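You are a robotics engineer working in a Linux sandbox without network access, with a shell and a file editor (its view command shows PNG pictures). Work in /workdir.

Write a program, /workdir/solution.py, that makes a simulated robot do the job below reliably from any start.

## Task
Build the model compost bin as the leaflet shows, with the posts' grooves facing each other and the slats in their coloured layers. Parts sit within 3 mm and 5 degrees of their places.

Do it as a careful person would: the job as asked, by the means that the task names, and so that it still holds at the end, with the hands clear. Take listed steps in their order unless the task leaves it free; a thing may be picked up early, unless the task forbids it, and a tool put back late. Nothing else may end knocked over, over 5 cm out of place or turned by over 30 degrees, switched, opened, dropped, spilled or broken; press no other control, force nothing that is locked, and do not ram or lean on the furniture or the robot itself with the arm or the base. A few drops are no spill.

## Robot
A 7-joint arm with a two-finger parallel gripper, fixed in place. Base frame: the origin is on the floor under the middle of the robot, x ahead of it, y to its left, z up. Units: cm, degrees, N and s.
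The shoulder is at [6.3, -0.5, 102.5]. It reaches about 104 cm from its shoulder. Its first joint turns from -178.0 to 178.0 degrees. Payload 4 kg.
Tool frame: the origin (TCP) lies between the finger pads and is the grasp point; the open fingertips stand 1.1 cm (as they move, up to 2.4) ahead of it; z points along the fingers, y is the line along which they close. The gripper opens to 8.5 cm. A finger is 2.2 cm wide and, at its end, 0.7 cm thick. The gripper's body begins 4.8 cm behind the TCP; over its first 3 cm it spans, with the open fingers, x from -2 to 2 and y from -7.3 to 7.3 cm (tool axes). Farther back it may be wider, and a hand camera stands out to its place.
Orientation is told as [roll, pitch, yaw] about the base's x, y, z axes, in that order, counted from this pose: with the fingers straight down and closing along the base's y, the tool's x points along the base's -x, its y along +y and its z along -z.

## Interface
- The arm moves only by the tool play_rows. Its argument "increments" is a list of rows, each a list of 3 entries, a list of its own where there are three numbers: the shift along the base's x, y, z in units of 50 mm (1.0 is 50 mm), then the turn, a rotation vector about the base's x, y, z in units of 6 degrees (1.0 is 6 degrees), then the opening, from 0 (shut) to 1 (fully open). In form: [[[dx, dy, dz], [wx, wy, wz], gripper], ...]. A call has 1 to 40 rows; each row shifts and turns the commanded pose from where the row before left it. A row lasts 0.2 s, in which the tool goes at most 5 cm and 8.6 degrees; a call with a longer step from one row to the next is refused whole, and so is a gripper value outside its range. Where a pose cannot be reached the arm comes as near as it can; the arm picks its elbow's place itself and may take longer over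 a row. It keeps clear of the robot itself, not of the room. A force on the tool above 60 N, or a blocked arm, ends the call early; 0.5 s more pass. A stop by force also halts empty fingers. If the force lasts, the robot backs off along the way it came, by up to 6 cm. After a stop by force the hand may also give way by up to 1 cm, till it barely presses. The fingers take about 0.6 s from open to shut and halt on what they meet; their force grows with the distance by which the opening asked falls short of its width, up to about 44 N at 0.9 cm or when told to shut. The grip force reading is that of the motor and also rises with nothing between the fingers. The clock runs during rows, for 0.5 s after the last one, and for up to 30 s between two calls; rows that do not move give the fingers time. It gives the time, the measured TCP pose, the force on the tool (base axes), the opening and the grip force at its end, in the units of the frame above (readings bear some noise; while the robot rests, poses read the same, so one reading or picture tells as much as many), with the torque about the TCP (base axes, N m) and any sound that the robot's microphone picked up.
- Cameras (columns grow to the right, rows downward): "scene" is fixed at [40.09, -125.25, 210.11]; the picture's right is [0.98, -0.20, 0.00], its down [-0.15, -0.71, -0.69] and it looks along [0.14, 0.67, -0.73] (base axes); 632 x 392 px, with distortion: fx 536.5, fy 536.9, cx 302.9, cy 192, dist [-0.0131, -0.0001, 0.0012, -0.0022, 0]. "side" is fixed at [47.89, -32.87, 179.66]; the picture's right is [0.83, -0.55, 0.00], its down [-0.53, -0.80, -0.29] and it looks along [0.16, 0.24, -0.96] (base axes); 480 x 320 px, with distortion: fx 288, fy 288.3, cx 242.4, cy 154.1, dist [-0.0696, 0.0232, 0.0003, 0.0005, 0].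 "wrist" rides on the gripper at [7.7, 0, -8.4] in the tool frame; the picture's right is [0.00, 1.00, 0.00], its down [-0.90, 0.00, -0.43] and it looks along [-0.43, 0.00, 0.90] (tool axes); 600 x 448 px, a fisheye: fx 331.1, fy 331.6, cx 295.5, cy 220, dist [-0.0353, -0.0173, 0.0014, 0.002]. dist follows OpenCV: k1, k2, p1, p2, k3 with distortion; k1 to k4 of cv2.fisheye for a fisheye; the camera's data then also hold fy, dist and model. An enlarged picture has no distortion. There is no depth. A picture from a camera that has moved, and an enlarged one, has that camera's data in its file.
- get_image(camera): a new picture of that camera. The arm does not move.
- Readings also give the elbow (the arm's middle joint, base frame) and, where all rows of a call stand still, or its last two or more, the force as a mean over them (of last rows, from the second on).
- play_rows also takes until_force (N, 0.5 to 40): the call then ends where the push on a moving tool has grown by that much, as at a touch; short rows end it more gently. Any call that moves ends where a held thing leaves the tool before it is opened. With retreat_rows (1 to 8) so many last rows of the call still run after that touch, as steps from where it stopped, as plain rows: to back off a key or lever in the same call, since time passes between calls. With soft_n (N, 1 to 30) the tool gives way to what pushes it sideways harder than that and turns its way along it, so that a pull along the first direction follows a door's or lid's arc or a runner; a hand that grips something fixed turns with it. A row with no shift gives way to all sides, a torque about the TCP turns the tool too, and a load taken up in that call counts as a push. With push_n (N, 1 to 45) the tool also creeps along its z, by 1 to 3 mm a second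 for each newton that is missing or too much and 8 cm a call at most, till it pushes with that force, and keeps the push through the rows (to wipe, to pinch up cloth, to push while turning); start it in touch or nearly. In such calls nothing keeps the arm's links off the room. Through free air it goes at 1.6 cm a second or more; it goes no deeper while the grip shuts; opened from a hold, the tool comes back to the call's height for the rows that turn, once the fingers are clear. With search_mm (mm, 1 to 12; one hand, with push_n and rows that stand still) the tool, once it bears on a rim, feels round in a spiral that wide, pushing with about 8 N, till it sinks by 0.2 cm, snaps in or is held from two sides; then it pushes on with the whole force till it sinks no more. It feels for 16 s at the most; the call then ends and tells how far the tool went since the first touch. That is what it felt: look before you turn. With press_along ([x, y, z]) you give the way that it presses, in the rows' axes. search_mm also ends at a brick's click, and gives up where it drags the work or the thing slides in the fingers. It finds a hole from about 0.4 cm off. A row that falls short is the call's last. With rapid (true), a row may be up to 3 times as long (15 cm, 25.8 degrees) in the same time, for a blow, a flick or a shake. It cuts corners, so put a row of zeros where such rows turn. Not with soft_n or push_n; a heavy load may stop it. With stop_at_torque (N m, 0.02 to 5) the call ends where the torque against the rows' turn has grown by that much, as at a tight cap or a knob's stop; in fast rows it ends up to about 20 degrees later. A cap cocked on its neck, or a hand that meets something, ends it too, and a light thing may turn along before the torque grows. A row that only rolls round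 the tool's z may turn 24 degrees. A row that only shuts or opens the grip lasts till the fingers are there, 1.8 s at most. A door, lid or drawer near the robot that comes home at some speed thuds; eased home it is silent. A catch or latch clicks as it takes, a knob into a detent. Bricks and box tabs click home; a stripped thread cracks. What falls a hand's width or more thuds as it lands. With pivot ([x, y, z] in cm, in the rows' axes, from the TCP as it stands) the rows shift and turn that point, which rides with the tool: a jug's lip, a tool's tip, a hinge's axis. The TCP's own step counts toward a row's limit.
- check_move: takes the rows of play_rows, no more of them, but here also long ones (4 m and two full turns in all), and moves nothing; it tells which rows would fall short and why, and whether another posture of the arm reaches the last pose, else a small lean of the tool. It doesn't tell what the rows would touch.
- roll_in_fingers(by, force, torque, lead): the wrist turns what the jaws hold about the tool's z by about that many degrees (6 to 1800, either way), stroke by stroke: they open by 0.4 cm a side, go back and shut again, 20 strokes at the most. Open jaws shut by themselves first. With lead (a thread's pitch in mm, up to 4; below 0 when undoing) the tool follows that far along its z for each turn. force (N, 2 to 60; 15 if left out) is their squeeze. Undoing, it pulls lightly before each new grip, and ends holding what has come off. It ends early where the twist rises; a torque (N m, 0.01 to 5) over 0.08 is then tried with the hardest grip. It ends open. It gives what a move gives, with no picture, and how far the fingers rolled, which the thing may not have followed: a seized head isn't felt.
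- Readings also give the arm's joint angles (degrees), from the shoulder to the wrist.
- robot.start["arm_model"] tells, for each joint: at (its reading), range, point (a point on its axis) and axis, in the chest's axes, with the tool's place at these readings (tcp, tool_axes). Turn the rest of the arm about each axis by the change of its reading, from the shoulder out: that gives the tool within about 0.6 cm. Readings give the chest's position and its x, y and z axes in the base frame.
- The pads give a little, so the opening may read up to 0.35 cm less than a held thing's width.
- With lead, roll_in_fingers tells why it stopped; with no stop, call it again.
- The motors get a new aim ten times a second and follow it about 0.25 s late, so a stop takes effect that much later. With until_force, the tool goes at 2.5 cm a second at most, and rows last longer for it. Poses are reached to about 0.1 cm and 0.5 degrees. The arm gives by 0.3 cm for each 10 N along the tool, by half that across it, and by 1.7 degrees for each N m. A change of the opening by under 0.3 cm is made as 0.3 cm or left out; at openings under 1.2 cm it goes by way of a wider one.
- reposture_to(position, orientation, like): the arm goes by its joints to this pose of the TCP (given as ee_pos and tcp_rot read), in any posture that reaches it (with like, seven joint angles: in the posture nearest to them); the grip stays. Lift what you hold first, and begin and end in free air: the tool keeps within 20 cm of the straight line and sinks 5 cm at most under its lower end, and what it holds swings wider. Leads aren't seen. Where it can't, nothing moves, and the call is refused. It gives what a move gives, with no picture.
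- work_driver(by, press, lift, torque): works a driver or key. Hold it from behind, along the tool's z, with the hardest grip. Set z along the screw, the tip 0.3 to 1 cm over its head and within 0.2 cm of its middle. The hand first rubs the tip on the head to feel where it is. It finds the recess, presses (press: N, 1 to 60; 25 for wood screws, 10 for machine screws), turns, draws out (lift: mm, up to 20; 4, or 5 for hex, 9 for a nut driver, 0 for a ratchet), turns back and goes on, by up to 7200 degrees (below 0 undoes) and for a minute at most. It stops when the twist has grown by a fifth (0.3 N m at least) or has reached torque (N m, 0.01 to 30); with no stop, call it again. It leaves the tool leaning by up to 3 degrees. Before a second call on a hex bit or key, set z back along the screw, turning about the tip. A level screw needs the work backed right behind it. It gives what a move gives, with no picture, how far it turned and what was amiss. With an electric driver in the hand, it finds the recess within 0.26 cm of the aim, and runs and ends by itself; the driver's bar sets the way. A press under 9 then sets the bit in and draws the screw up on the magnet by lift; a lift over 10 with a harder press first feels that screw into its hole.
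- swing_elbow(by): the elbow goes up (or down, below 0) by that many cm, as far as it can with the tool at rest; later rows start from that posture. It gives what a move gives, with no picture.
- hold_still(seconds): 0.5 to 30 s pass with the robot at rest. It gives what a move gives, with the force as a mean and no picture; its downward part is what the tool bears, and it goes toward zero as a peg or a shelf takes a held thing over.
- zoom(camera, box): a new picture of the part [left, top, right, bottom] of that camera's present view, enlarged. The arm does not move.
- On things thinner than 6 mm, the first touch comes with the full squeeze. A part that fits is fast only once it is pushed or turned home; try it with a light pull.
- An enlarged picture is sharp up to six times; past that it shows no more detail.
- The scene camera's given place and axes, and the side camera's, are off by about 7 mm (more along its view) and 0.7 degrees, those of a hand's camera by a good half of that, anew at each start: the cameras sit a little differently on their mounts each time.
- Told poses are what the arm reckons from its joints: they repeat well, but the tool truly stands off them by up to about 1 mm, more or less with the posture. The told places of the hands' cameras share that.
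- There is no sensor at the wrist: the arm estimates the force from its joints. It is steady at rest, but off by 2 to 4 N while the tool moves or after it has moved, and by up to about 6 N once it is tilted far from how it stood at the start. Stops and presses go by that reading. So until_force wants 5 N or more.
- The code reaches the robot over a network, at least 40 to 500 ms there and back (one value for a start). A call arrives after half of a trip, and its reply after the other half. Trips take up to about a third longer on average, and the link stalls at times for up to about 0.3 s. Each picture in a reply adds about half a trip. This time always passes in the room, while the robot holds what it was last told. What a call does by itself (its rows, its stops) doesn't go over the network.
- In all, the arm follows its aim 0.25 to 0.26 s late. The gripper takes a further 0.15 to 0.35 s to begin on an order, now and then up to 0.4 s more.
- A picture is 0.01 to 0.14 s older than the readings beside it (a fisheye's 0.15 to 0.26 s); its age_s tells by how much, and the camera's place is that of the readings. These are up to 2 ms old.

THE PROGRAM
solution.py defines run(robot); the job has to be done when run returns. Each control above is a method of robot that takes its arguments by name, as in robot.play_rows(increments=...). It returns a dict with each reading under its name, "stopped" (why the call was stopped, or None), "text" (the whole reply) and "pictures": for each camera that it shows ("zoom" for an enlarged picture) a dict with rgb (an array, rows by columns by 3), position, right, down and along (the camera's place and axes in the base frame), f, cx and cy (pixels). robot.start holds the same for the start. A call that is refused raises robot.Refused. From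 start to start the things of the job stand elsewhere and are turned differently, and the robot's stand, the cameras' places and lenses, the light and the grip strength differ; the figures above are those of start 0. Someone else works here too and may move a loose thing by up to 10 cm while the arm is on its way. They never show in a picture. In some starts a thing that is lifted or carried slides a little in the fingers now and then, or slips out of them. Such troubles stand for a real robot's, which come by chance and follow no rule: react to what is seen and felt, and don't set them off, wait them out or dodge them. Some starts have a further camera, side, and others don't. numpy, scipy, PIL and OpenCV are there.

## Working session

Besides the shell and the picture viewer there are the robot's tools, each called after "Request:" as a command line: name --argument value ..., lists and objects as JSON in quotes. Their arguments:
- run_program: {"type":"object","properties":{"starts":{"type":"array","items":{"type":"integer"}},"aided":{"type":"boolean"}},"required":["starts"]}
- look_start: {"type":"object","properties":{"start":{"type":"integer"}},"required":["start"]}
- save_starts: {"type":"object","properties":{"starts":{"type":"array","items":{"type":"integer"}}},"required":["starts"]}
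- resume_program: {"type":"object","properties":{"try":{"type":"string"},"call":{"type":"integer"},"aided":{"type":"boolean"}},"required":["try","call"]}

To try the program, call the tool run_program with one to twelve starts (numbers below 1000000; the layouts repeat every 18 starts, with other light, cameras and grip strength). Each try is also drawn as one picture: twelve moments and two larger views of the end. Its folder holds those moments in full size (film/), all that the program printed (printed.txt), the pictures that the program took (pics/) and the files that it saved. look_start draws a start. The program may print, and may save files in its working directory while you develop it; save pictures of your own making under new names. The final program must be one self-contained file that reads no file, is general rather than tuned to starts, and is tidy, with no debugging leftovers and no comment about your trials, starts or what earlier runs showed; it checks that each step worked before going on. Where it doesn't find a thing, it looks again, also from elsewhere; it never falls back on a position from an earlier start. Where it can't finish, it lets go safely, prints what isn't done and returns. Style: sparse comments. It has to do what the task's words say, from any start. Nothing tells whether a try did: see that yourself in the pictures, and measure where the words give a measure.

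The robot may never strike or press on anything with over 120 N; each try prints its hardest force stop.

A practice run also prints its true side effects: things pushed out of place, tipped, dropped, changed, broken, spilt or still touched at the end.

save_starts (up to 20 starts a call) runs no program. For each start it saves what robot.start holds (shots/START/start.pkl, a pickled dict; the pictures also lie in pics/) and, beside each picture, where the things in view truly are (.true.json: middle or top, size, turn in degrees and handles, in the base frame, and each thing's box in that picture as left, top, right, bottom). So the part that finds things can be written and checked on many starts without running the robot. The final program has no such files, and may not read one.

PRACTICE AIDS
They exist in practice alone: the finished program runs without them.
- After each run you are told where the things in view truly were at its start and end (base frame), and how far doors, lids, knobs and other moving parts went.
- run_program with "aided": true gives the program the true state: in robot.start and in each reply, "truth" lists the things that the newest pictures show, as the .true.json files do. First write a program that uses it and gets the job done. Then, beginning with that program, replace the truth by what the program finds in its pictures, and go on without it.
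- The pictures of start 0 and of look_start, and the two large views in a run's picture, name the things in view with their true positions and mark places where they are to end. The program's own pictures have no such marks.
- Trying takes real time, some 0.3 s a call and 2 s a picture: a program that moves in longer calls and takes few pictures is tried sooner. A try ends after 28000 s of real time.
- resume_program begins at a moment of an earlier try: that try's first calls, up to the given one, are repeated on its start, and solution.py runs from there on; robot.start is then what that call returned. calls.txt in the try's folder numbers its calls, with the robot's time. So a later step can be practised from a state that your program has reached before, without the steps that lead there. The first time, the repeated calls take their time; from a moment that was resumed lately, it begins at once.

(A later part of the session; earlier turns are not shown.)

Request:
run_program --starts '[96,97,98,99,100,101,102,103,104,105,106,107]'

```text
start 96: the program ran to its end; ended at 1323 s after 670 calls; force stops 0; side effects: none; picture: runs/029_start96/film.png
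truly, at the start (base frame, cm): compost bin base middle [49.1, -5.3, 75.1], turned -175.0 degrees; brown slat middle [63.5, 16.0, 76.0], turned -90.0 degrees; brown slat middle [68.5, 16.0, 76.0], turned -90.0 degrees; brown slat middle [43.5, 16.0, 76.0], turned -90.0 degrees; brown slat middle [48.5, 16.0, 76.0], turned -90.0 degrees; green slat middle [48.5, 31.7, 76.0], turned -90.0 degrees; green slat middle [53.5, 31.7, 76.0], turned -90.0 degrees; green slat middle [58.5, 31.7, 76.0], turned -90.0 degrees; green slat middle [58.5, 16.0, 76.0], turned -90.0 degrees; yellow slat middle [43.5, 31.7, 76.0], turned -90.0 degrees; yellow slat middle [68.5, 31.7, 76.0], turned -90.0 degrees; yellow slat middle [53.5, 16.0, 76.0], turned -90.0 degrees; yellow slat middle [63.5, 31.7, 76.0], turned -90.0 degrees; grooved post middle [44.2, -22.0, 79.9], turned 1.0 degrees; grooved post middle [44.3, -28.8, 79.9], turned -89.0 degrees; grooved post middle [44.4, -35.6, 79.9], turned -179.0 degrees
truly, at the end (base frame, cm): compost bin base middle [49.1, -5.3, 75.1], turned -175.0 degrees; brown slat middle [42.2, -6.0, 77.8], turned 95.0 degrees; brown slat middle [56.2, -4.7, 77.8], turned 95.0 degrees; brown slat middle [48.5, 1.6, 77.8], turned -175.0 degrees; brown slat middle [49.8, -12.3, 77.8], turned -175.0 degrees; green slat middle [48.5, 1.6, 81.0], turned -175.0 degrees; green slat middle [56.2, -4.7, 81.0], turned -85.0 degrees; green slat middle [42.1, -6.0, 81.0], turned -85.0 degrees; green slat middle [49.8, -12.3, 81.0], turned 5.0 degrees; yellow slat middle [49.8, -12.2, 84.2], turned 5.0 degrees; yellow slat middle [48.5, 1.6, 84.2], turned 5.0 degrees; yellow slat middle [42.1, -5.9, 84.2], turned 95.0 degrees; yellow slat middle [56.1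, -4.6, 84.2], turned 95.0 degrees; grooved post middle [41.5, 1.0, 80.3], turned -86.0 degrees; grooved post middle [42.8, -12.9, 80.3], turned 5.0 degrees; grooved post middle [56.8, -11.7, 80.3], turned 95.0 degrees

start 97: the program ran to its end; ended at 1385 s after 679 calls; force stops 0; side effects: none; picture: runs/029_start97/film.png
truly, at the start (base frame, cm): compost bin base middle [52.3, -9.1, 75.1], turned -175.0 degrees; brown slat middle [58.5, 10.9, 76.0], turned -90.0 degrees; brown slat middle [63.5, 10.9, 76.0], turned -90.0 degrees; brown slat middle [38.5, 10.9, 76.0], turned -90.0 degrees; brown slat middle [43.5, 10.9, 76.0], turned -90.0 degrees; green slat middle [43.5, 26.6, 76.0], turned -90.0 degrees; green slat middle [48.5, 26.6, 76.0], turned -90.0 degrees; green slat middle [53.5, 26.6, 76.0], turned -90.0 degrees; green slat middle [53.5, 10.9, 76.0], turned -90.0 degrees; yellow slat middle [38.5, 26.6, 76.0], turned -90.0 degrees; yellow slat middle [63.5, 26.6, 76.0], turned -90.0 degrees; yellow slat middle [48.5, 10.9, 76.0], turned -90.0 degrees; yellow slat middle [58.5, 26.6, 76.0], turned -90.0 degrees; grooved post middle [38.6, -25.9, 79.9], turned -8.0 degrees; grooved post middle [37.7, -32.6, 79.9], turned -98.0 degrees; grooved post middle [36.8, -39.4, 79.9], turned 172.0 degrees
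truly, at the end (base frame, cm): compost bin base middle [52.3, -9.1, 75.1], turned -175.0 degrees; brown slat middle [45.3, -9.7, 77.8], turned 96.0 degrees; brown slat middle [59.2, -8.4, 77.8], turned 95.0 degrees; brown slat middle [51.7, -2.1, 77.8], turned -175.0 degrees; brown slat middle [52.9, -16.0, 77.8], turned -175.0 degrees; green slat middle [51.7, -2.1, 81.0], turned 6.0 degrees; green slat middle [59.2, -8.4, 81.0], turned -85.0 degrees; green slat middle [45.3, -9.7, 81.0], turned 96.0 degrees; green slat middle [52.9, -16.0, 81.0], turned -175.0 degrees; yellow slat middle [52.9, -16.0, 84.2], turned -174.0 degrees; yellow slat middle [51.6, -2.1, 84.2], turned 5.0 degrees; yellow slat middle [45.3, -9.7, 84.2], turned 96.0 degrees; yellow slat middle [59.2, -8.4, 84.2], turned -85.0 degrees; grooved post middle [46.0, -16.7, 80.3], turned 5.0 degrees; grooved post middle [59.9, -15.4, 80.3], turned 95.0 degrees; grooved post middle [44.6, -2.7, 80.3], turned -85.0 degrees

start 98: the program ran to its end; ended at 1709 s after 735 calls; force stops 0; side effects: none; picture: runs/029_start98/film.png
truly, at the start (base frame, cm): compost bin base middle [51.7, 0.2, 75.1], turned 9.0 degrees; brown slat middle [62.9, 20.6, 76.0], turned -90.0 degrees; brown slat middle [67.9, 20.6, 76.0], turned -90.0 degrees; brown slat middle [42.9, 20.7, 76.0], turned -90.0 degrees; brown slat middle [47.9, 20.7, 76.0], turned -90.0 degrees; green slat middle [48.0, 36.4, 76.0], turned -90.0 degrees; green slat middle [53.0, 36.4, 76.0], turned -90.0 degrees; green slat middle [58.0, 36.3, 76.0], turned -90.0 degrees; green slat middle [57.9, 20.6, 76.0], turned -90.0 degrees; yellow slat middle [43.0, 36.4, 76.0], turned -90.0 degrees; yellow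 slat middle [68.0, 36.3, 76.0], turned -90.0 degrees; yellow slat middle [52.9, 20.7, 76.0], turned -90.0 degrees; yellow slat middle [63.0, 36.3, 76.0], turned -90.0 degrees; grooved post middle [42.9, -17.0, 79.9], turned -2.0 degrees; grooved post middle [42.7, -23.8, 79.9], turned -92.0 degrees; grooved post middle [42.4, -30.6, 79.9], turned 178.0 degrees
truly, at the end (base frame, cm): compost bin base middle [51.7, 0.2, 75.1], turned 9.0 degrees; brown slat middle [44.8, -0.9, 77.8], turned 99.0 degrees; brown slat middle [58.6, 1.3, 77.8], turned -81.0 degrees; brown slat middle [50.6, 7.1, 77.8], turned 9.0 degrees; brown slat middle [52.9, -6.7, 77.8], turned -171.0 degrees; green slat middle [50.6, 7.1, 81.0], turned -171.0 degrees; green slat middle [44.8, -0.9, 81.0], turned -81.0 degrees; green slat middle [58.6, 1.3, 81.0], turned -81.0 degrees; green slat middle [52.9, -6.7, 81.0], turned 9.0 degrees; yellow slat middle [58.6, 1.3, 84.2], turned -80.0 degrees; yellow slat middle [44.8, -0.9, 84.2], turned 99.0 degrees; yellow slat middle [52.8, -6.8, 84.2], turned 9.0 degrees; yellow slat middle [50.6, 7.1, 84.2], turned -171.0 degrees; grooved post middle [43.7, 6.0, 80.3], turned -81.0 degrees; grooved post middle [59.8, -5.6, 80.3], turned 99.0 degrees; grooved post middle [46.0, -7.9, 80.3], turned 9.0 degrees

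start 99: the program ran to its end; ended at 1341 s after 632 calls; force stops 0; side effects: none; picture: runs/029_start99/film.png
truly, at the start (base frame, cm): compost bin base middle [55.2, -9.7, 75.1], turned -97.0 degrees; brown slat middle [63.5, 11.0, 76.0], turned -90.0 degrees; brown slat middle [68.5, 11.0, 76.0], turned -90.0 degrees; brown slat middle [43.5, 11.0, 76.0], turned -90.0 degrees; brown slat middle [48.5, 11.0, 76.0], turned -90.0 degrees; green slat middle [48.5, 26.7, 76.0], turned -90.0 degrees; green slat middle [53.5, 26.7, 76.0], turned -90.0 degrees; green slat middle [58.5, 26.7, 76.0], turned -90.0 degrees; green slat middle [58.5, 11.0, 76.0], turned -90.0 degrees; yellow slat middle [43.5, 26.7, 76.0], turned -90.0 degrees; yellow slat middle [68.5, 26.7, 76.0], turned -90.0 degrees; yellow slat middle [53.5, 11.0, 76.0], turned -90.0 degrees; yellow slat middle [63.5, 26.7, 76.0], turned -90.0 degrees; grooved post middle [43.0, -26.6, 79.9], turned -2.0 degrees; grooved post middle [42.8, -33.4, 79.9], turned -92.0 degrees; grooved post middle [42.6, -40.2, 79.9], turned 178.0 degrees
truly, at the end (base frame, cm): compost bin base middle [55.2, -9.7, 75.1], turned -97.0 degrees; brown slat middle [62.2, -10.4, 77.8], turned 83.0 degrees; brown slat middle [48.2, -8.8, 77.8], turned 84.0 degrees; brown slat middle [54.3, -16.6, 77.8], turned 173.0 degrees; brown slat middle [56.0, -2.7, 77.8], turned 173.0 degrees; green slat middle [56.0, -2.7, 81.0], turned -6.0 degrees; green slat middle [62.1, -10.5, 81.0], turned -97.0 degrees; green slat middle [48.2, -8.8, 81.0], turned -96.0 degrees; green slat middle [54.3, -16.6, 81.0], turned -7.0 degrees; yellow slat middle [55.9, -2.7, 84.2], turned -6.0 degrees; yellow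 slat middle [48.2, -8.8, 84.2], turned -96.0 degrees; yellow slat middle [54.3, -16.6, 84.2], turned -7.0 degrees; yellow slat middle [62.2, -10.5, 84.2], turned -97.0 degrees; grooved post middle [61.3, -17.5, 80.3], turned 83.0 degrees; grooved post middle [49.0, -1.9, 80.3], turned -97.0 degrees; grooved post middle [47.4, -15.8, 80.3], turned -7.0 degrees

start 100: the program ran to its end; ended at 3106 s after 1440 calls; force stops 0; side effects: none; picture: runs/029_start100/film.png
truly, at the start (base frame, cm): compost bin base middle [57.2, -15.8, 75.1], turned -92.0 degrees; brown slat middle [62.3, 5.2, 76.0], turned -92.0 degrees; brown slat middle [67.3, 5.0, 76.0], turned -92.0 degrees; brown slat middle [42.3, 5.8, 76.0], turned -92.0 degrees; brown slat middle [47.3, 5.6, 76.0], turned -92.0 degrees; green slat middle [47.7, 21.3, 76.0], turned -92.0 degrees; green slat middle [52.7, 21.2, 76.0], turned -92.0 degrees; green slat middle [57.7, 21.0, 76.0], turned -92.0 degrees; green slat middle [57.3, 5.3, 76.0], turned -92.0 degrees; yellow slat middle [42.7, 21.5, 76.0], turned -92.0 degrees; yellow slat middle [67.7, 20.7, 76.0], turned -92.0 degrees; yellow slat middle [52.3, 5.5, 76.0], turned -92.0 degrees; yellow slat middle [62.7, 20.9, 76.0], turned -92.0 degrees; grooved post middle [44.3, -32.9, 79.9], turned -2.0 degrees; grooved post middle [44.1, -39.7, 79.9], turned -92.0 degrees; grooved post middle [43.9, -46.5, 79.9], turned 178.0 degrees
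truly, at the end (base frame, cm): compost bin base middle [57.2, -15.8, 75.1], turned -92.0 degrees; brown slat middle [50.2, -15.6, 77.8], turned 88.0 degrees; brown slat middle [64.2, -16.1, 77.8], turned 88.0 degrees; brown slat middle [57.0, -22.9, 77.8], turned -2.0 degrees; green slat middle [57.5, -8.8, 81.0], turned -2.0 degrees; green slat middle [57.0, -22.9, 81.0], turned 178.0 degrees; green slat middle [50.2, -15.6, 81.0], turned -92.0 degrees; green slat middle [64.2, -16.1, 81.0], turned 88.0 degrees; yellow slat middle [57.0, -22.9, 84.2], turned 178.0 degrees; yellow slat middle [57.5, -8.8, 84.2], turned -3.0 degrees; yellow slat middle [64.3, -16.0, 84.2], turned -93.0 degrees; yellow slat middle [50.2, -15.6, 84.2], turned -92.0 degrees; grooved post middle [64.5, -9.1, 80.4], turned 178.0 degrees; grooved post middle [50.5, -8.6, 80.4], turned -92.0 degrees; grooved post middle [64.0, -23.1, 80.4], turned 88.0 degrees; grooved post middle [50.0, -22.6, 80.4], turned -2.0 degrees
Not done (the thermometer is not where it was): thermometer

start 101: the program ran to its end; ended at 2421 s after 1169 calls; force stops 0; side effects: none; picture: runs/029_start101/film.png
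truly, at the start (base frame, cm): compost bin base middle [60.8, -4.2, 75.1], turned -90.0 degrees; brown slat middle [67.9, 15.3, 76.0], turned -92.0 degrees; brown slat middle [72.9, 15.1, 76.0], turned -92.0 degrees; brown slat middle [47.9, 15.9, 76.0], turned -92.0 degrees; brown slat middle [52.9, 15.7, 76.0], turned -92.0 degrees; green slat middle [53.4, 31.4, 76.0], turned -92.0 degrees; green slat middle [58.4, 31.3, 76.0], turned -92.0 degrees; green slat middle [63.4, 31.1, 76.0], turned -92.0 degrees; green slat middle [62.9, 15.4, 76.0], turned -92.0 degrees; yellow slat middle [48.4, 31.6, 76.0], turned -92.0 degrees; yellow slat middle [73.4, 30.8, 76.0], turned -92.0 degrees; yellow slat middle [57.9, 15.6, 76.0], turned -92.0 degrees; yellow slat middle [68.4, 31.0, 76.0], turned -92.0 degrees; grooved post middle [48.2, -23.4, 79.9], turned 3.0 degrees; grooved post middle [48.5, -30.2, 79.9], turned -87.0 degrees; grooved post middle [48.8, -37.0, 79.9], turned -177.0 degrees
truly, at the end (base frame, cm): compost bin base middle [60.8, -4.2, 75.1], turned -90.0 degrees; brown slat middle [67.8, -4.2, 77.8], turned -90.0 degrees; brown slat middle [53.8, -4.2, 77.8], turned -90.0 degrees; brown slat middle [60.9, 2.8, 77.8], turned 0.0 degrees; brown slat middle [60.9, -11.2, 77.8], turned 0.0 degrees; green slat middle [60.9, -11.3, 81.0], turned 0.0 degrees; green slat middle [67.8, -4.3, 81.0], turned 90.0 degrees; green slat middle [53.8, -4.2, 81.0], turned -90.0 degrees; green slat middle [60.8, 2.8, 81.0], turned -180.0 degrees; yellow slat middle [60.8, 2.8, 84.2], turned 0.0 degrees; yellow slat middle [53.8, -4.2, 84.2], turned -90.0 degrees; yellow slat middle [67.9, -4.2, 84.2], turned 90.0 degrees; yellow slat middle [60.8, -11.3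, 84.2], turned -179.0 degrees; grooved post middle [67.9, 2.8, 80.4], turned 180.0 degrees; grooved post middle [53.8, 2.8, 80.3], turned -90.0 degrees; grooved post middle [67.9, -11.2, 80.3], turned 90.0 degrees
Not done (no thermometer is in view): thermometer

start 102: the program ran to its end; ended at 1511 s after 669 calls; force stops 0; side effects: none; picture: runs/029_start102/film.png
truly, at the start (base frame, cm): compost bin base middle [63.1, -16.5, 75.1], turned -87.0 degrees; brown slat middle [68.3, 5.2, 76.0], turned -93.0 degrees; brown slat middle [73.3, 5.0, 76.0], turned -93.0 degrees; brown slat middle [48.3, 6.2, 76.0], turned -93.0 degrees; brown slat middle [53.3, 6.0, 76.0], turned -93.0 degrees; green slat middle [54.1, 21.6, 76.0], turned -93.0 degrees; green slat middle [59.1, 21.4, 76.0], turned -93.0 degrees; green slat middle [64.1, 21.1, 76.0], turned -93.0 degrees; green slat middle [63.3, 5.5, 76.0], turned -93.0 degrees; yellow slat middle [49.1, 21.9, 76.0], turned -93.0 degrees; yellow slat middle [74.0, 20.6, 76.0], turned -93.0 degrees; yellow slat middle [58.3, 5.7, 76.0], turned -93.0 degrees; yellow slat middle [69.0, 20.9, 76.0], turned -93.0 degrees; grooved post middle [48.5, -32.9, 79.9], turned -1.0 degrees; grooved post middle [48.4, -39.7, 79.9], turned -91.0 degrees; grooved post middle [48.3, -46.5, 79.9], turned 179.0 degrees
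truly, at the end (base frame, cm): compost bin base middle [63.1, -16.5, 75.1], turned -87.0 degrees; brown slat middle [56.1, -16.9, 77.8], turned -87.0 degrees; brown slat middle [70.1, -16.1, 77.8], turned -87.0 degrees; brown slat middle [62.7, -9.6, 77.8], turned 3.0 degrees; brown slat middle [63.5, -23.5, 77.8], turned 3.0 degrees; green slat middle [63.5, -23.4, 81.0], turned 3.0 degrees; green slat middle [62.7, -9.6, 81.0], turned -177.0 degrees; green slat middle [70.1, -16.1, 81.0], turned 93.0 degrees; green slat middle [56.1, -16.9, 81.0], turned 93.0 degrees; yellow slat middle [70.1, -16.1, 84.2], turned -87.0 degrees; yellow slat middle [62.6, -9.6, 84.2], turned -177.0 degrees; yellow slat middle [56.0, -16.9, 84.2], turned -87.0 degrees; yellow slat middle [63.4, -23.4, 84.2], turned -176.0 degrees; grooved post middle [70.5, -23.0, 80.3], turned 93.0 degrees; grooved post middle [56.4, -23.9, 80.3], turned 3.0 degrees; grooved post middle [55.7, -9.9, 80.3], turned -87.0 degrees

start 103: the program ran to its end; ended at 1409 s after 669 calls; force stops 0; side effects: none; picture: runs/029_start103/film.png
truly, at the start (base frame, cm): compost bin base middle [55.1, -4.0, 75.1], turned -90.0 degrees; brown slat middle [63.5, 16.0, 76.0], turned -90.0 degrees; brown slat middle [68.5, 16.0, 76.0], turned -90.0 degrees; brown slat middle [43.5, 16.0, 76.0], turned -90.0 degrees; brown slat middle [48.5, 16.0, 76.0], turned -90.0 degrees; green slat middle [48.5, 31.7, 76.0], turned -90.0 degrees; green slat middle [53.5, 31.7, 76.0], turned -90.0 degrees; green slat middle [58.5, 31.7, 76.0], turned -90.0 degrees; green slat middle [58.5, 16.0, 76.0], turned -90.0 degrees; yellow slat middle [43.5, 31.7, 76.0], turned -90.0 degrees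; yellow slat middle [68.5, 31.7, 76.0], turned -90.0 degrees; yellow slat middle [53.5, 16.0, 76.0], turned -90.0 degrees; yellow slat middle [63.5, 31.7, 76.0], turned -90.0 degrees; grooved post middle [44.0, -22.4, 79.9], turned -3.0 degrees; grooved post middle [43.6, -29.2, 79.9], turned -93.0 degrees; grooved post middle [43.3, -36.0, 79.9], turned 177.0 degrees
truly, at the end (base frame, cm): compost bin base middle [55.1, -4.0, 75.1], turned -90.0 degrees; brown slat middle [48.1, -4.1, 77.8], turned 90.0 degrees; brown slat middle [62.1, -4.0, 77.8], turned -90.0 degrees; brown slat middle [55.2, -11.0, 77.8], turned 0.0 degrees; brown slat middle [55.1, 2.9, 77.8], turned -180.0 degrees; green slat middle [55.1, 2.9, 81.0], turned -179.0 degrees; green slat middle [62.1, -4.0, 81.0], turned -90.0 degrees; green slat middle [48.1, -4.1, 81.0], turned -90.0 degrees; green slat middle [55.1, -11.0, 81.0], turned 0.0 degrees; yellow slat middle [55.1, 3.0, 84.2], turned 1.0 degrees; yellow slat middle [62.1, -4.0, 84.2], turned -89.0 degrees; yellow slat middle [55.1, -11.0, 84.2], turned 0.0 degrees; yellow slat middle [48.1, -4.1, 84.2], turned 90.0 degrees; grooved post middle [62.0, 3.0, 80.3], turned -180.0 degrees; grooved post middle [48.1, 2.9, 80.3], turned -90.0 degrees; grooved post middle [62.1, -11.0, 80.3], turned 90.0 degrees

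start 104: the program ran to its end; ended at 1527 s after 669 calls; force stops 0; side effects: none; picture: runs/029_start104/film.png
truly, at the start (base frame, cm): compost bin base middle [65.0, -20.6, 75.1], turned -86.0 degrees; brown slat middle [73.5, 1.0, 76.0], turned -90.0 degrees; brown slat middle [78.5, 1.0, 76.0], turned -90.0 degrees; brown slat middle [53.5, 1.0, 76.0], turned -90.0 degrees; brown slat middle [58.5, 1.0, 76.0], turned -90.0 degrees; green slat middle [58.5, 16.7, 76.0], turned -90.0 degrees; green slat middle [63.5, 16.7, 76.0], turned -90.0 degrees; green slat middle [68.5, 16.7, 76.0], turned -90.0 degrees; green slat middle [68.5, 1.0, 76.0], turned -90.0 degrees; yellow slat middle [53.5, 16.7, 76.0], turned -90.0 degrees; yellow slat middle [78.5, 16.7, 76.0], turned -90.0 degrees; yellow slat middle [63.5, 1.0, 76.0], turned -90.0 degrees; yellow slat middle [73.5, 16.7, 76.0], turned -90.0 degrees; grooved post middle [52.7, -36.8, 79.9], turned 0.0 degrees; grooved post middle [52.6, -43.6, 79.9], turned -90.0 degrees; grooved post middle [52.6, -50.4, 79.9], turned 180.0 degrees
truly, at the end (base frame, cm): compost bin base middle [65.0, -20.6, 75.1], turned -86.0 degrees; brown slat middle [58.0, -21.2, 77.8], turned 94.0 degrees; brown slat middle [65.5, -27.6, 77.8], turned -175.0 degrees; brown slat middle [64.5, -13.7, 77.8], turned -175.0 degrees; brown slat middle [72.0, -20.1, 77.8], turned -86.0 degrees; green slat middle [65.6, -27.6, 81.0], turned 4.0 degrees; green slat middle [72.0, -20.1, 81.0], turned 95.0 degrees; green slat middle [58.0, -21.2, 81.0], turned 94.0 degrees; green slat middle [64.5, -13.7, 81.0], turned 5.0 degrees; yellow slat middle [72.0, -20.1, 84.2], turned -85.0 degrees; yellow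 slat middle [58.0, -21.2, 84.2], turned -86.0 degrees; yellow slat middle [64.4, -13.7, 84.2], turned 5.0 degrees; yellow slat middle [65.5, -27.7, 84.2], turned -175.0 degrees; grooved post middle [58.6, -28.2, 80.3], turned 4.0 degrees; grooved post middle [57.5, -14.2, 80.3], turned -86.0 degrees; grooved post middle [71.4, -13.1, 80.3], turned -175.0 degrees

start 105: the program ran to its end; ended at 1535 s after 666 calls; force stops 0; side effects: none; picture: runs/029_start105/film.png
truly, at the start (base frame, cm): compost bin base middle [54.4, -14.2, 75.1], turned -90.0 degrees; brown slat middle [63.5, 5.9, 76.0], turned -90.0 degrees; brown slat middle [68.5, 5.9, 76.0], turned -90.0 degrees; brown slat middle [43.5, 5.9, 76.0], turned -90.0 degrees; brown slat middle [48.5, 5.9, 76.0], turned -90.0 degrees; green slat middle [48.5, 21.6, 76.0], turned -90.0 degrees; green slat middle [53.5, 21.6, 76.0], turned -90.0 degrees; green slat middle [58.5, 21.6, 76.0], turned -90.0 degrees; green slat middle [58.5, 5.9, 76.0], turned -90.0 degrees; yellow slat middle [43.5, 21.6, 76.0], turned -90.0 degrees; yellow slat middle [68.5, 21.6, 76.0], turned -90.0 degrees; yellow slat middle [53.5, 5.9, 76.0], turned -90.0 degrees; yellow slat middle [63.5, 21.6, 76.0], turned -90.0 degrees; grooved post middle [43.3, -33.1, 79.9], turned -1.0 degrees; grooved post middle [43.2, -39.9, 79.9], turned -91.0 degrees; grooved post middle [43.0, -46.7, 79.9], turned 179.0 degrees
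truly, at the end (base frame, cm): compost bin base middle [54.4, -14.2, 75.1], turned -90.0 degrees; brown slat middle [61.4, -14.3, 77.8], turned 90.0 degrees; brown slat middle [47.4, -14.3, 77.8], turned -90.0 degrees; brown slat middle [54.4, -21.2, 77.8], turned 0.0 degrees; brown slat middle [54.5, -7.3, 77.8], turned -180.0 degrees; green slat middle [54.4, -7.3, 81.0], turned 0.0 degrees; green slat middle [54.4, -21.2, 81.0], turned 0.0 degrees; green slat middle [47.4, -14.3, 81.0], turned 90.0 degrees; green slat middle [61.4, -14.3, 81.0], turned -90.0 degrees; yellow slat middle [54.4, -7.3, 84.2], turned -180.0 degrees; yellow slat middle [47.4, -14.3, 84.2], turned 90.0 degrees; yellow slat middle [54.4, -21.2, 84.2], turned 0.0 degrees; yellow slat middle [61.4, -14.2, 84.2], turned 90.0 degrees; grooved post middle [47.4, -7.3, 80.3], turned -90.0 degrees; grooved post middle [61.4, -21.3, 80.3], turned 90.0 degrees; grooved post middle [61.4, -7.3, 80.3], turned -180.0 degrees

start 106: the program ran to its end; ended at 1181 s after 586 calls; force stops 0; side effects: none; picture: runs/029_start106/film.png
truly, at the start (base frame, cm): compost bin base middle [54.5, -19.9, 75.1], turned -98.0 degrees; brown slat middle [63.5, 1.0, 76.0], turned -90.0 degrees; brown slat middle [68.5, 1.0, 76.0], turned -90.0 degrees; brown slat middle [43.5, 1.0, 76.0], turned -90.0 degrees; brown slat middle [48.5, 1.0, 76.0], turned -90.0 degrees; green slat middle [48.5, 16.7, 76.0], turned -90.0 degrees; green slat middle [53.5, 16.7, 76.0], turned -90.0 degrees; green slat middle [58.5, 16.7, 76.0], turned -90.0 degrees; green slat middle [58.5, 1.0, 76.0], turned -90.0 degrees; yellow slat middle [43.5, 16.7, 76.0], turned -90.0 degrees; yellow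 slat middle [68.5, 16.7, 76.0], turned -90.0 degrees; yellow slat middle [53.5, 1.0, 76.0], turned -90.0 degrees; yellow slat middle [63.5, 16.7, 76.0], turned -90.0 degrees; grooved post middle [43.3, -37.7, 79.9], turned 2.0 degrees; grooved post middle [43.5, -44.5, 79.9], turned -88.0 degrees; grooved post middle [43.7, -51.3, 79.9], turned -178.0 degrees
truly, at the end (base frame, cm): compost bin base middle [54.5, -19.9, 75.1], turned -98.0 degrees; brown slat middle [47.6, -18.9, 77.8], turned 82.0 degrees; brown slat middle [61.4, -20.9, 77.8], turned 82.0 degrees; brown slat middle [55.5, -13.0, 77.8], turned 172.0 degrees; brown slat middle [53.6, -26.8, 77.8], turned -8.0 degrees; green slat middle [55.5, -13.0, 81.0], turned -8.0 degrees; green slat middle [53.6, -26.8, 81.0], turned 172.0 degrees; green slat middle [61.5, -20.9, 81.0], turned -98.0 degrees; green slat middle [47.6, -18.9, 81.0], turned -98.0 degrees; yellow slat middle [53.5, -26.8, 84.2], turned 172.0 degrees; yellow slat middle [47.6, -18.9, 84.2], turned 82.0 degrees; yellow slat middle [55.5, -13.0, 84.2], turned -8.0 degrees; yellow slat middle [61.5, -20.9, 84.2], turned -98.0 degrees; grooved post middle [60.5, -27.8, 80.3], turned 82.0 degrees; grooved post middle [46.6, -25.8, 80.3], turned -8.0 degrees; grooved post middle [48.6, -12.0, 80.3], turned -98.0 degrees

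start 107: the program ran to its end; ended at 1212 s after 598 calls; force stops 0; side effects: none; picture: runs/029_start107/film.png
truly, at the start (base frame, cm): compost bin base middle [64.0, -4.0, 75.1], turned -94.0 degrees; brown slat middle [73.5, 16.0, 76.0], turned -90.0 degrees; brown slat middle [78.5, 16.0, 76.0], turned -90.0 degrees; brown slat middle [53.5, 16.0, 76.0], turned -90.0 degrees; brown slat middle [58.5, 16.0, 76.0], turned -90.0 degrees; green slat middle [58.5, 31.7, 76.0], turned -90.0 degrees; green slat middle [63.5, 31.7, 76.0], turned -90.0 degrees; green slat middle [68.5, 31.7, 76.0], turned -90.0 degrees; green slat middle [68.5, 16.0, 76.0], turned -90.0 degrees; yellow slat middle [53.5, 31.7, 76.0], turned -90.0 degrees; yellow slat middle [78.5, 31.7, 76.0], turned -90.0 degrees; yellow slat middle [63.5, 16.0, 76.0], turned -90.0 degrees; yellow slat middle [73.5, 31.7, 76.0], turned -90.0 degrees; grooved post middle [54.5, -22.3, 79.9], turned -2.0 degrees; grooved post middle [54.2, -29.1, 79.9], turned -92.0 degrees; grooved post middle [54.0, -35.9, 79.9], turned 178.0 degrees
truly, at the end (base frame, cm): compost bin base middle [64.0, -4.0, 75.1], turned -94.0 degrees; brown slat middle [57.0, -3.5, 77.8], turned 86.0 degrees; brown slat middle [71.1, -4.5, 77.8], turned 86.0 degrees; brown slat middle [63.5, -10.9, 77.8], turned 176.0 degrees; brown slat middle [64.5, 3.0, 77.8], turned 176.0 degrees; green slat middle [63.5, -11.0, 81.0], turned -4.0 degrees; green slat middle [71.1, -4.5, 81.0], turned 86.0 degrees; green slat middle [57.0, -3.5, 81.0], turned 86.0 degrees; green slat middle [64.5, 3.0, 81.0], turned -4.0 degrees; yellow slat middle [71.0, -4.5, 84.2], turned 86.0 degrees; yellow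 slat middle [57.0, -3.6, 84.2], turned 86.0 degrees; yellow slat middle [63.6, -11.0, 84.2], turned 176.0 degrees; grooved post middle [71.5, 2.5, 80.3], turned 177.0 degrees; grooved post middle [57.5, 3.5, 80.3], turned -94.0 degrees; grooved post middle [70.6, -11.4, 80.3], turned 86.0 degrees; grooved post middle [56.6, -10.5, 80.3], turned -4.0 degrees
```

View /workdir/runs/029_start100/film.png

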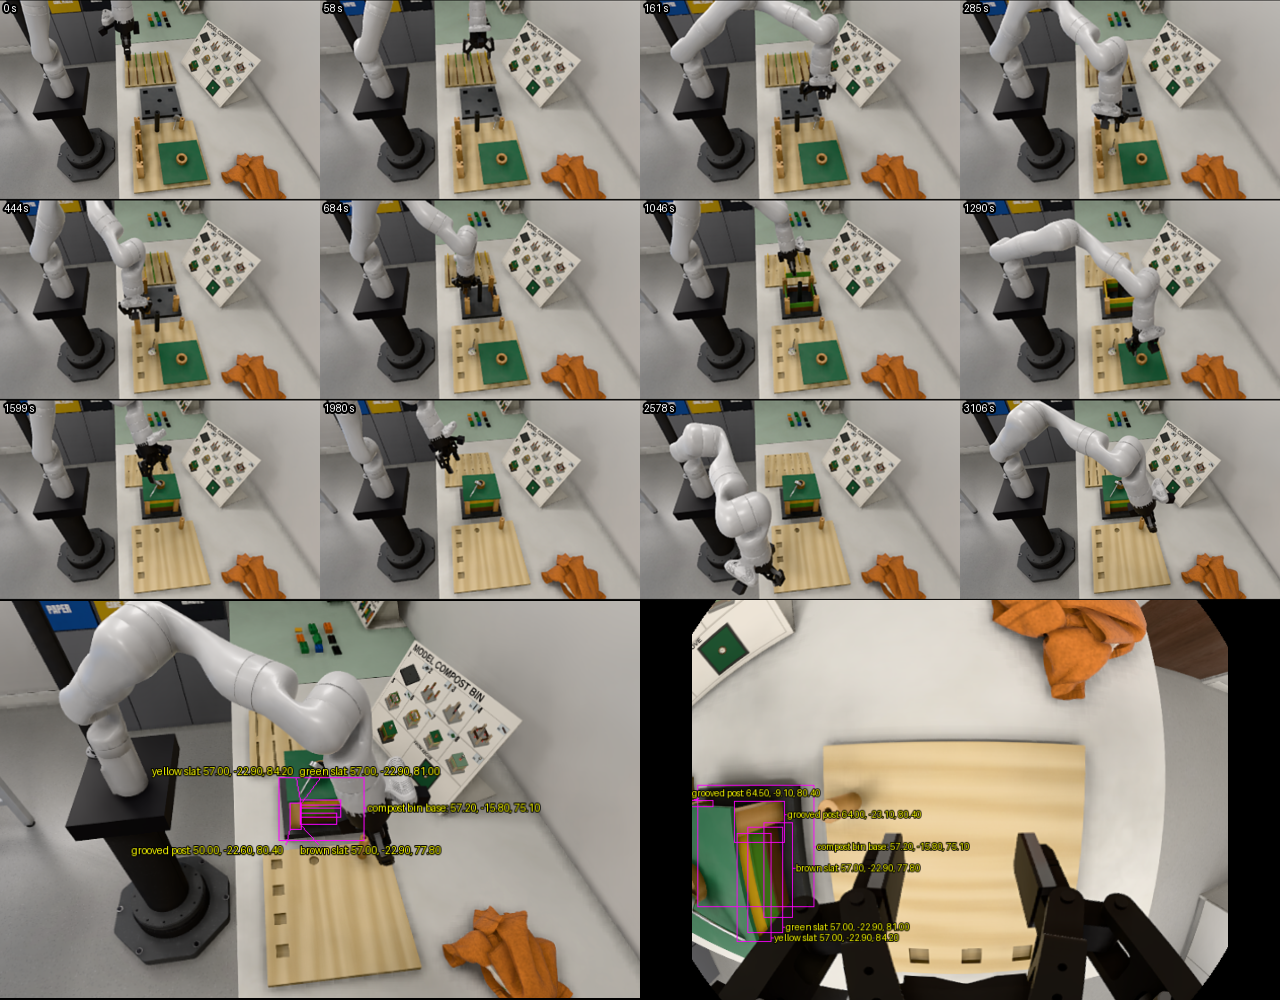

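View /workdir/runs/029_start101/film.png

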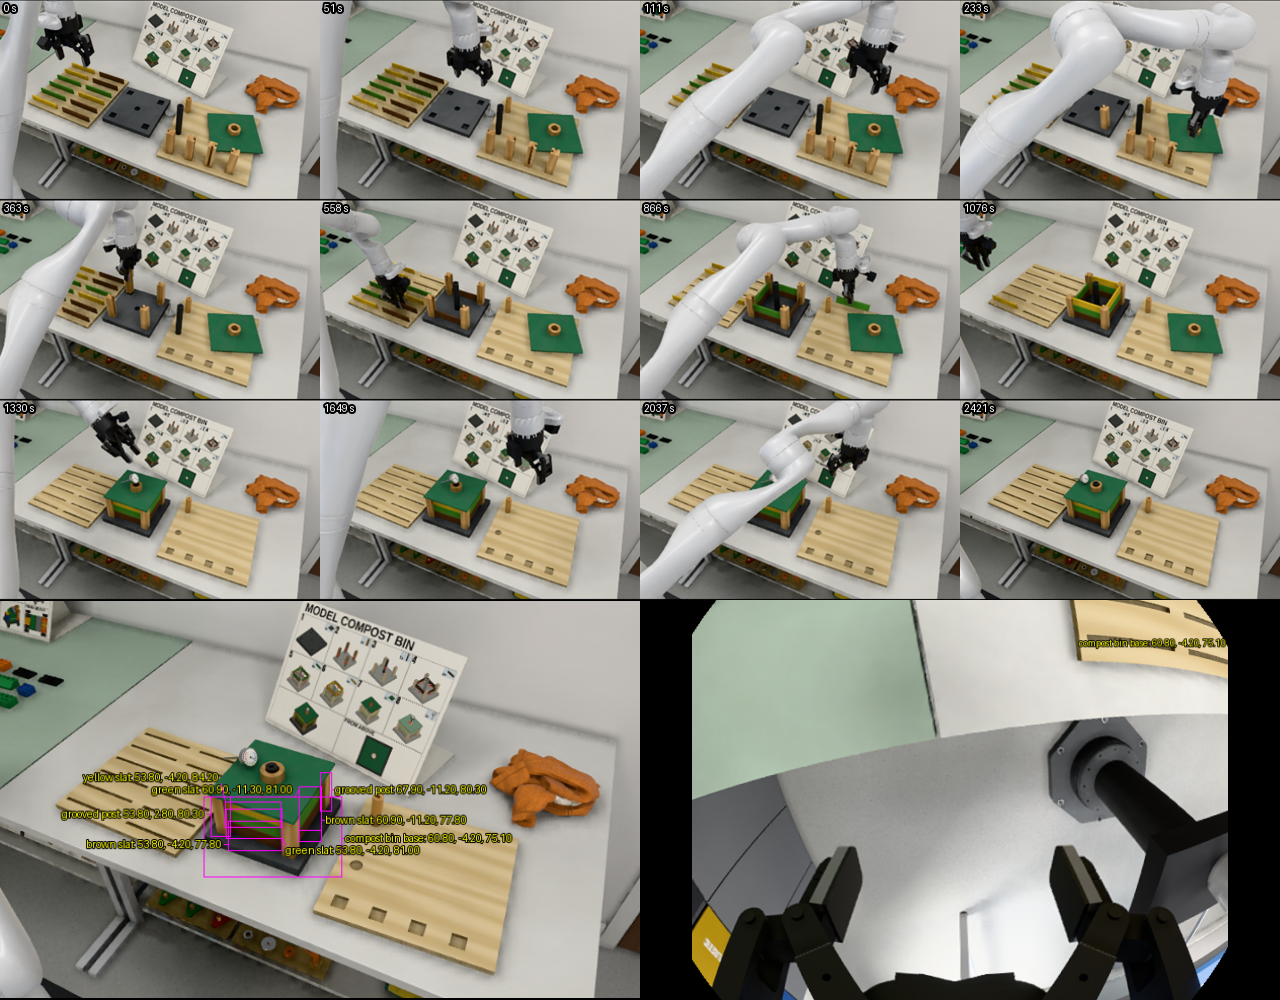

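```bash
cd /workdir; ls runs/029_start100 runs/029_start100/film; ls runs/029_start100/pics | wc -l; ls runs/029_start101/pics | wc -l; head -c 1500 runs/029_start100/calls.txt; cat src/z_dbg.py
```

```text
runs/029_start100:
calls.txt
film
film.png
pics
printed.txt
solution.py

runs/029_start100/film:
00_0s.png
01_58s.png
02_161s.png
03_285s.png
04_444s.png
05_684s.png
06_1046s.png
07_1290s.png
08_1599s.png
09_1980s.png
10_2578s.png
11_3106s.png
766
604
1 0.1 s get_image
2 1.7 s play_rows
3 3.0 s play_rows
4 10.9 s reposture_to
5 12.2 s play_rows
6 12.4 s get_image
7 15.6 s play_rows
8 17.0 s play_rows
9 17.1 s get_image
10 20.4 s play_rows
11 21.7 s play_rows
12 21.9 s get_image
13 27.6 s play_rows
14 28.9 s play_rows
15 29.1 s zoom
16 31.8 s play_rows
17 33.1 s play_rows
18 33.3 s zoom
19 38.8 s play_rows
20 40.1 s play_rows
21 40.2 s zoom
22 43.9 s play_rows
23 45.2 s play_rows
24 45.4 s zoom
25 51.4 s play_rows
26 52.7 s play_rows
27 52.9 s zoom
28 58.3 s play_rows
29 59.7 s swing_elbow
30 61.0 s play_rows
31 61.2 s zoom
32 64.8 s play_rows
33 66.1 s play_rows
34 66.3 s zoom
35 77.8 s play_rows
36 79.2 s play_rows
37 79.3 s zoom
38 82.0 s play_rows
39 83.2 s play_rows
40 83.5 s zoom
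41 87.1 s play_rows
42 88.4 s play_rows
43 88.6 s zoom
44 92.4 s play_rows
45 93.7 s play_rows
46 93.9 s zoom
47 98.8 s play_rows
48 100.1 s play_rows
49 100.2 s zoom
50 103.0 s play_rows
51 104.3 s play_rows
52 104.5 s zoom
53 107.4 s play_rows
54 108.7 s play_rows
55 108.9 s zoom
56 112.5 s play_rows
57 113.8 s play_rows
58 114.0 s zoom
59 147.6 s play_rows
60 148.9 s play_rows
61 149.1 s zoom
62 153.1 s play_rows
63 154.4 s play_rows
64 154.6 s zoom
65 161.2 s play_rows
66 162.4 s swing_elbow
67 163.7 s play_rows
68 163.9 s zoom
69 175.7 s play_rows
70 177.0 s play_rows
71 177.2 s zoom
72 181.3 s play_rows
73 182.6 s play_rows
74 182.8 s zoom
75 189.4 s play_rows
76 190.7 s play_rows
77 190.9 s zoom
78 210.5 s play_rows
79 217.7 s play_row

def overlay(v, items, sc=1):
    im = cv2.resize(v.rgb, None, fx=sc, fy=sc, interpolation=cv2.INTER_CUBIC)
    for shape, T, others, col in items:
        for a, b in (v.project(carry(T, v.visible(shape, T, others))) + 0.5) * sc - 0.5:
            a, b = a + 0.2 * (b - a), b + 0.2 * (a - b)
            cv2.line(im, tuple((a * 16).astype(int)), tuple((b * 16).astype(int)), col, 1, cv2.LINE_AA, 4)
    return np.ascontiguousarray(im[::-1, ::-1, ::-1])


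import os, pickle, time
np.set_printoptions(precision=2, suppress=True, linewidth=200)
DBG = dict(n=0, lines=[], shots=[], t0=time.time(), dir='.')


RESUME = None
DBG['calls'] = 0


class Counted:
    def __init__(self, robot):
        self.robot, self.start, self.Refused, self.last = robot, robot.start, robot.Refused, None

    def __getattr__(self, name):
        def call(**k):
            t = time.time()
            self.last = getattr(self.robot, name)(**k)
            DBG['calls'] += 1
            DBG['wait'] = DBG.get('wait', 0) + time.time() - t
            return self.last
        return call


def start_log(robot):
    DBG.update(n=0, lines=[], shots=[], grips=[], states={}, t0=time.time(), calls=0)
    return Counted(robot)


def save_state(job):
    def pack(p):
        return (p.kind, p.colour, p.T)
    if job.base and not job.held:
        DBG['states'][DBG['calls']] = dict(base=pack(job.base), fixtures=list(map(pack, job.fixtures)), loose=list(map(pack, job.loose)),
                                           built={k: pack(p) for k, p in job.built.items()}, homes=list(job.homes), mount=job.mount, white=job.white)


def unpack_state(job, st):
    def part(t):
        return Part(t[0], t[2], t[1])
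    job.base, job.fixtures, job.loose = part(st['base']), list(map(part, st['fixtures'])), list(map(part, st['loose']))
    job.built = {k: part(t) for k, t in st['built'].items()}
    job.homes, job.mount, job.white, job.calibrated = st['homes'], st['mount'], st['white'], True


def restore(job):
    if RESUME is None:
        return
    import base64
    st, stale = pickle.loads(base64.b64decode(RESUME))
    unpack_state(job, st)
    job.arm.opening = job.arm.width
    job.unsure = stale


def keep_grip(part, T, sigma, pads, found, scene):
    truth = [t for t in (scene.robot.last.get('truth') or []) if norm(np.array(t.get('centre', t.get('middle', [0, 0, 0]))) - carry(T, part.shape.middle)) < 2.5]
    DBG['grips'].append(dict(shot=len(DBG['shots']) - 1, kind=part.kind, T=T, sigma=sigma, pads=pads, found=found, truth=truth))
    if truth:
        c = np.array(truth[0].get('centre', truth[0].get('middle')))
        log('     truth - prior', pads[:3, :3].T @ (c - carry(T, part.shape.middle)), 'truth - found', pads[:3, :3].T @ (c - carry(found, part.shape.middle)), {k: v for k, v in truth[0].items() if k not in ('name', 'centre', 'box', 'middle')})


def log(*a):
    DBG['lines'].append(' '.join(str(x) for x in a))
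    with open(DBG['dir'] + '/log.txt', 'a') as f:
        f.write(DBG['lines'][-1] + '\n')


def keep_shot(shot, scene):
    DBG['shots'].append(({k: v for k, v in shot.items() if k != 'rgb'}, scene.arm.tool, scene.arm.width))


def show(tag, views, shape, T0, T, others, share, frame=None, always=False):
    if not always and (len(views) > 3 or views and views[0].fisheye is not None):
        log('  (%s share %.2f)' % (tag, share), T[:3, 3], '%.1f' % bearing(T[:3, 0]))
        return
    DBG['n'] += 1
    d = np.array(difference(T0, T))
    if frame is not None:
        M = inv(frame) @ T @ inv(T0) @ frame
        d = np.array(difference(np.eye(4), M))
    log('  [%03d] %s share %.2f' % (DBG['n'], tag, share), 'shot', len(DBG['shots']), T[:3, 3], '%.1f' % bearing(T[:3, 0]), 'moved', d.ravel())
    if views:
        im = np.hstack([overlay(v, [(shape, T, others, (255, 0, 0))]) for v in views])
        cv2.putText(im, '%03d %s %.2f' % (DBG['n'], tag, share), (4, 18), 0, 0.6, (255, 0, 255), 2)
        cv2.imwrite(DBG['dir'] + '/f%03d.jpg' % DBG['n'], im, [1, 88])


def show_all(scene, views):
    DBG['n'] += 1
    ims = [overlay(v, [(p.shape, p.T, scene.screens(p), (255, 0, 0)) for p in scene.parts()]) for v in views]
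    ims = [cv2.copyMakeBorder(im, 0, 600 - im.shape[0], 0, 600 - im.shape[1], 0) for im in ims]
    ims += [ims[0] * 0] * (-len(ims) % 4)
    cv2.imwrite(DBG['dir'] + '/f%03d.jpg' % DBG['n'], np.vstack([np.hstack(ims[k:k + 4]) for k in range(0, len(ims), 4)]), [1, 88])
    log('  [%03d] survey' % DBG['n'], sorted(p.name for p in scene.parts()), 'real %.0f' % (time.time() - DBG['t0']))
    DBG.setdefault('surveys', []).append([(p.kind, p.colour, p.T) for p in scene.parts()])


def note_reply(reply):
    extra = [l for l in reply['text'].splitlines() if any(w in l.lower() for w in ('sound', 'thud', 'click', 'short', 'left the', 'slid', 'slip'))]
    if reply['stopped'] or extra:
        log('   !! t %.1f' % reply['time_s'], reply['stopped'], extra)


def end_log(job):
    pickle.dump(dict(shots=DBG['shots'], mount=job.mount, camera=job.camera, surveys=DBG.get('surveys'), grips=DBG['grips'], states=DBG['states'], lumps=DBG.get('lumps'), white=job.white), open('dbg.pkl', 'wb'))
    print('built', len(job.built), 'real %.0f s' % (time.time() - DBG['t0']), 'waiting %.0f' % DBG['wait'], 'sim', job.arm.reply['time_s'], 'pics', len(DBG['shots']))


def pack_scene(job):
    return [(p.kind, p.colour, p.T) for p in job.parts()]


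def truth_of(job):
    return job.robot.last.get('truth') or []


def true_place(job, part, T):
    c = carry(T, part.shape.middle)
    near = [t for t in truth_of(job) if part.kind in t.get('name', '')]
    if not near:
        return ''
    t = min(near, key=lambda t: norm(np.array(t.get('centre', t.get('middle'))) - c))
    return 'truth - found %s %s' % (np.array(t.get('centre', t.get('middle'))) - c, {k: v for k, v in t.items() if k not in ('centre', 'box', 'middle')})


def note_lump(job, part, views, votes, centre, found):
    log('   lump', part.name, centre, 'shots', len(DBG['shots']) - len(views), len(DBG['shots']), found and (found[0], found[1][2]))
    DBG.setdefault('lumps', []).append(dict(shots=list(range(len(DBG['shots']) - len(views), len(DBG['shots']))), kind=part.kind, colour=part.colour,
                                            T=part.T, hints=list(part.hints), centre=centre, scene=pack_scene(job), truth=truth_of(job)))


def note_move(job, part, move):
    if isinstance(move, Drag):
        log('== drag', part.name, part.middle, move.shift, 'lean %.0f' % (180 - slant(move.at[:3, 2])), 'heading %.0f' % bearing(move.at[:3, 0]), move.at[:3, 3],
            't', job.arm.reply['time_s'], 'real %.0f' % (time.time() - DBG['t0']), 'call', DBG['calls'])
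    elif move:
        cost, grasp, goal, site = move
        at = job.arm.tool if job.held else part.T @ grasp.G
        log('==', site.key or 'rest z%.0f %s' % (slant(goal[:3, 2]), goal[:2, 3]), part.name, part.middle, 'z%.0f' % slant(part.T[:3, 2]), 'cost %.1f' % cost,
            'leans %.0f %.0f' % tuple((180 - slant(T[:3, 2])) * np.sign(T[2, 0] + 0.001) for T in (at, goal @ grasp.G)), 'w %.1f' % grasp.width, grasp.G[:3, 3],
            't', job.arm.reply['time_s'], 'real %.0f' % (time.time() - DBG['t0']), 'call', DBG['calls'])


DROPS = {}


def note_path(job, path):
    """Practice harness: lets go of the load somewhere along chosen carries."""
    if not job.held or len(path) < 4:
        return
    low = [carry(T, job.load())[:, 2].min() - TABLE for T in path]
    log('   carry', len(path), 'heights %.1f %.1f %.1f' % (min(low), np.median(low), max(low)))
    seed = int(abs(job.robot.start['ee_pos'][0] * 1000 + job.mount[0] * 1e6))
    rng = DBG.setdefault('rng', np.random.default_rng(seed))
    name = job.held.kind
    if job.held.upright and rng.random() < DROPS.get(name, 0) and DBG.get('dropped', 0) < DROPS.get('most', 99):
        DBG['dropped'] = DBG.get('dropped', 0) + 1
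        k = int(rng.integers(1, len(path) + 1))
        arm = job.arm
        rows = []
        for A, B in zip([arm.aim] + path[:k], path[:k]):
            shift, turn = difference(A, B)
            n = int(max(norm(shift) / 3.0, norm(turn) / 8)) + 1
            rows += [[(shift / n / 5).tolist(), (turn / n / 6).tolist(), 0.0]] * n
        for r in range(max(0, len(rows) - 2), len(rows)):
            rows[r] = rows[r][:2] + [min(1.0, (arm.width + 1.5) / FULL_OPENING)]
        rows += [[[0, 0, 0], [0, 0, 0], rows[-1][2]]] * 4 + [[[0, 0, 0], [0, 0, 0], 0.0]] * 5
        for r in range(0, len(rows), 40):
            arm.read(job.robot.play_rows(increments=rows[r:r + 40]))
        arm.aim = arm.tool
        log('   HARNESS dropped the', job.held.name, 'at', k, 'of', len(path), arm.tool[:3, 3], 'height %.1f' % low[k - 1])
        raise Trouble('harness drop')


UPSET = False


def upset(job, steady):
    if not UPSET or job.held.kind != 'slat':
        return steady
    rng = np.random.default_rng(DBG['calls'])
    pads = pose([0, 0, fingertip(job.arm.width) - 1.0])
    x, z, p = rng.uniform(-0.25, 0.25), rng.uniform(-0.4, 0.4), rng.uniform(-4, 4)
    log('   upset %.2f %.2f %.1f' % (x, z, p))
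    job.grip = pads @ pose([x, 0, z], ry(p)) @ inv(pads) @ job.grip
    return False
```

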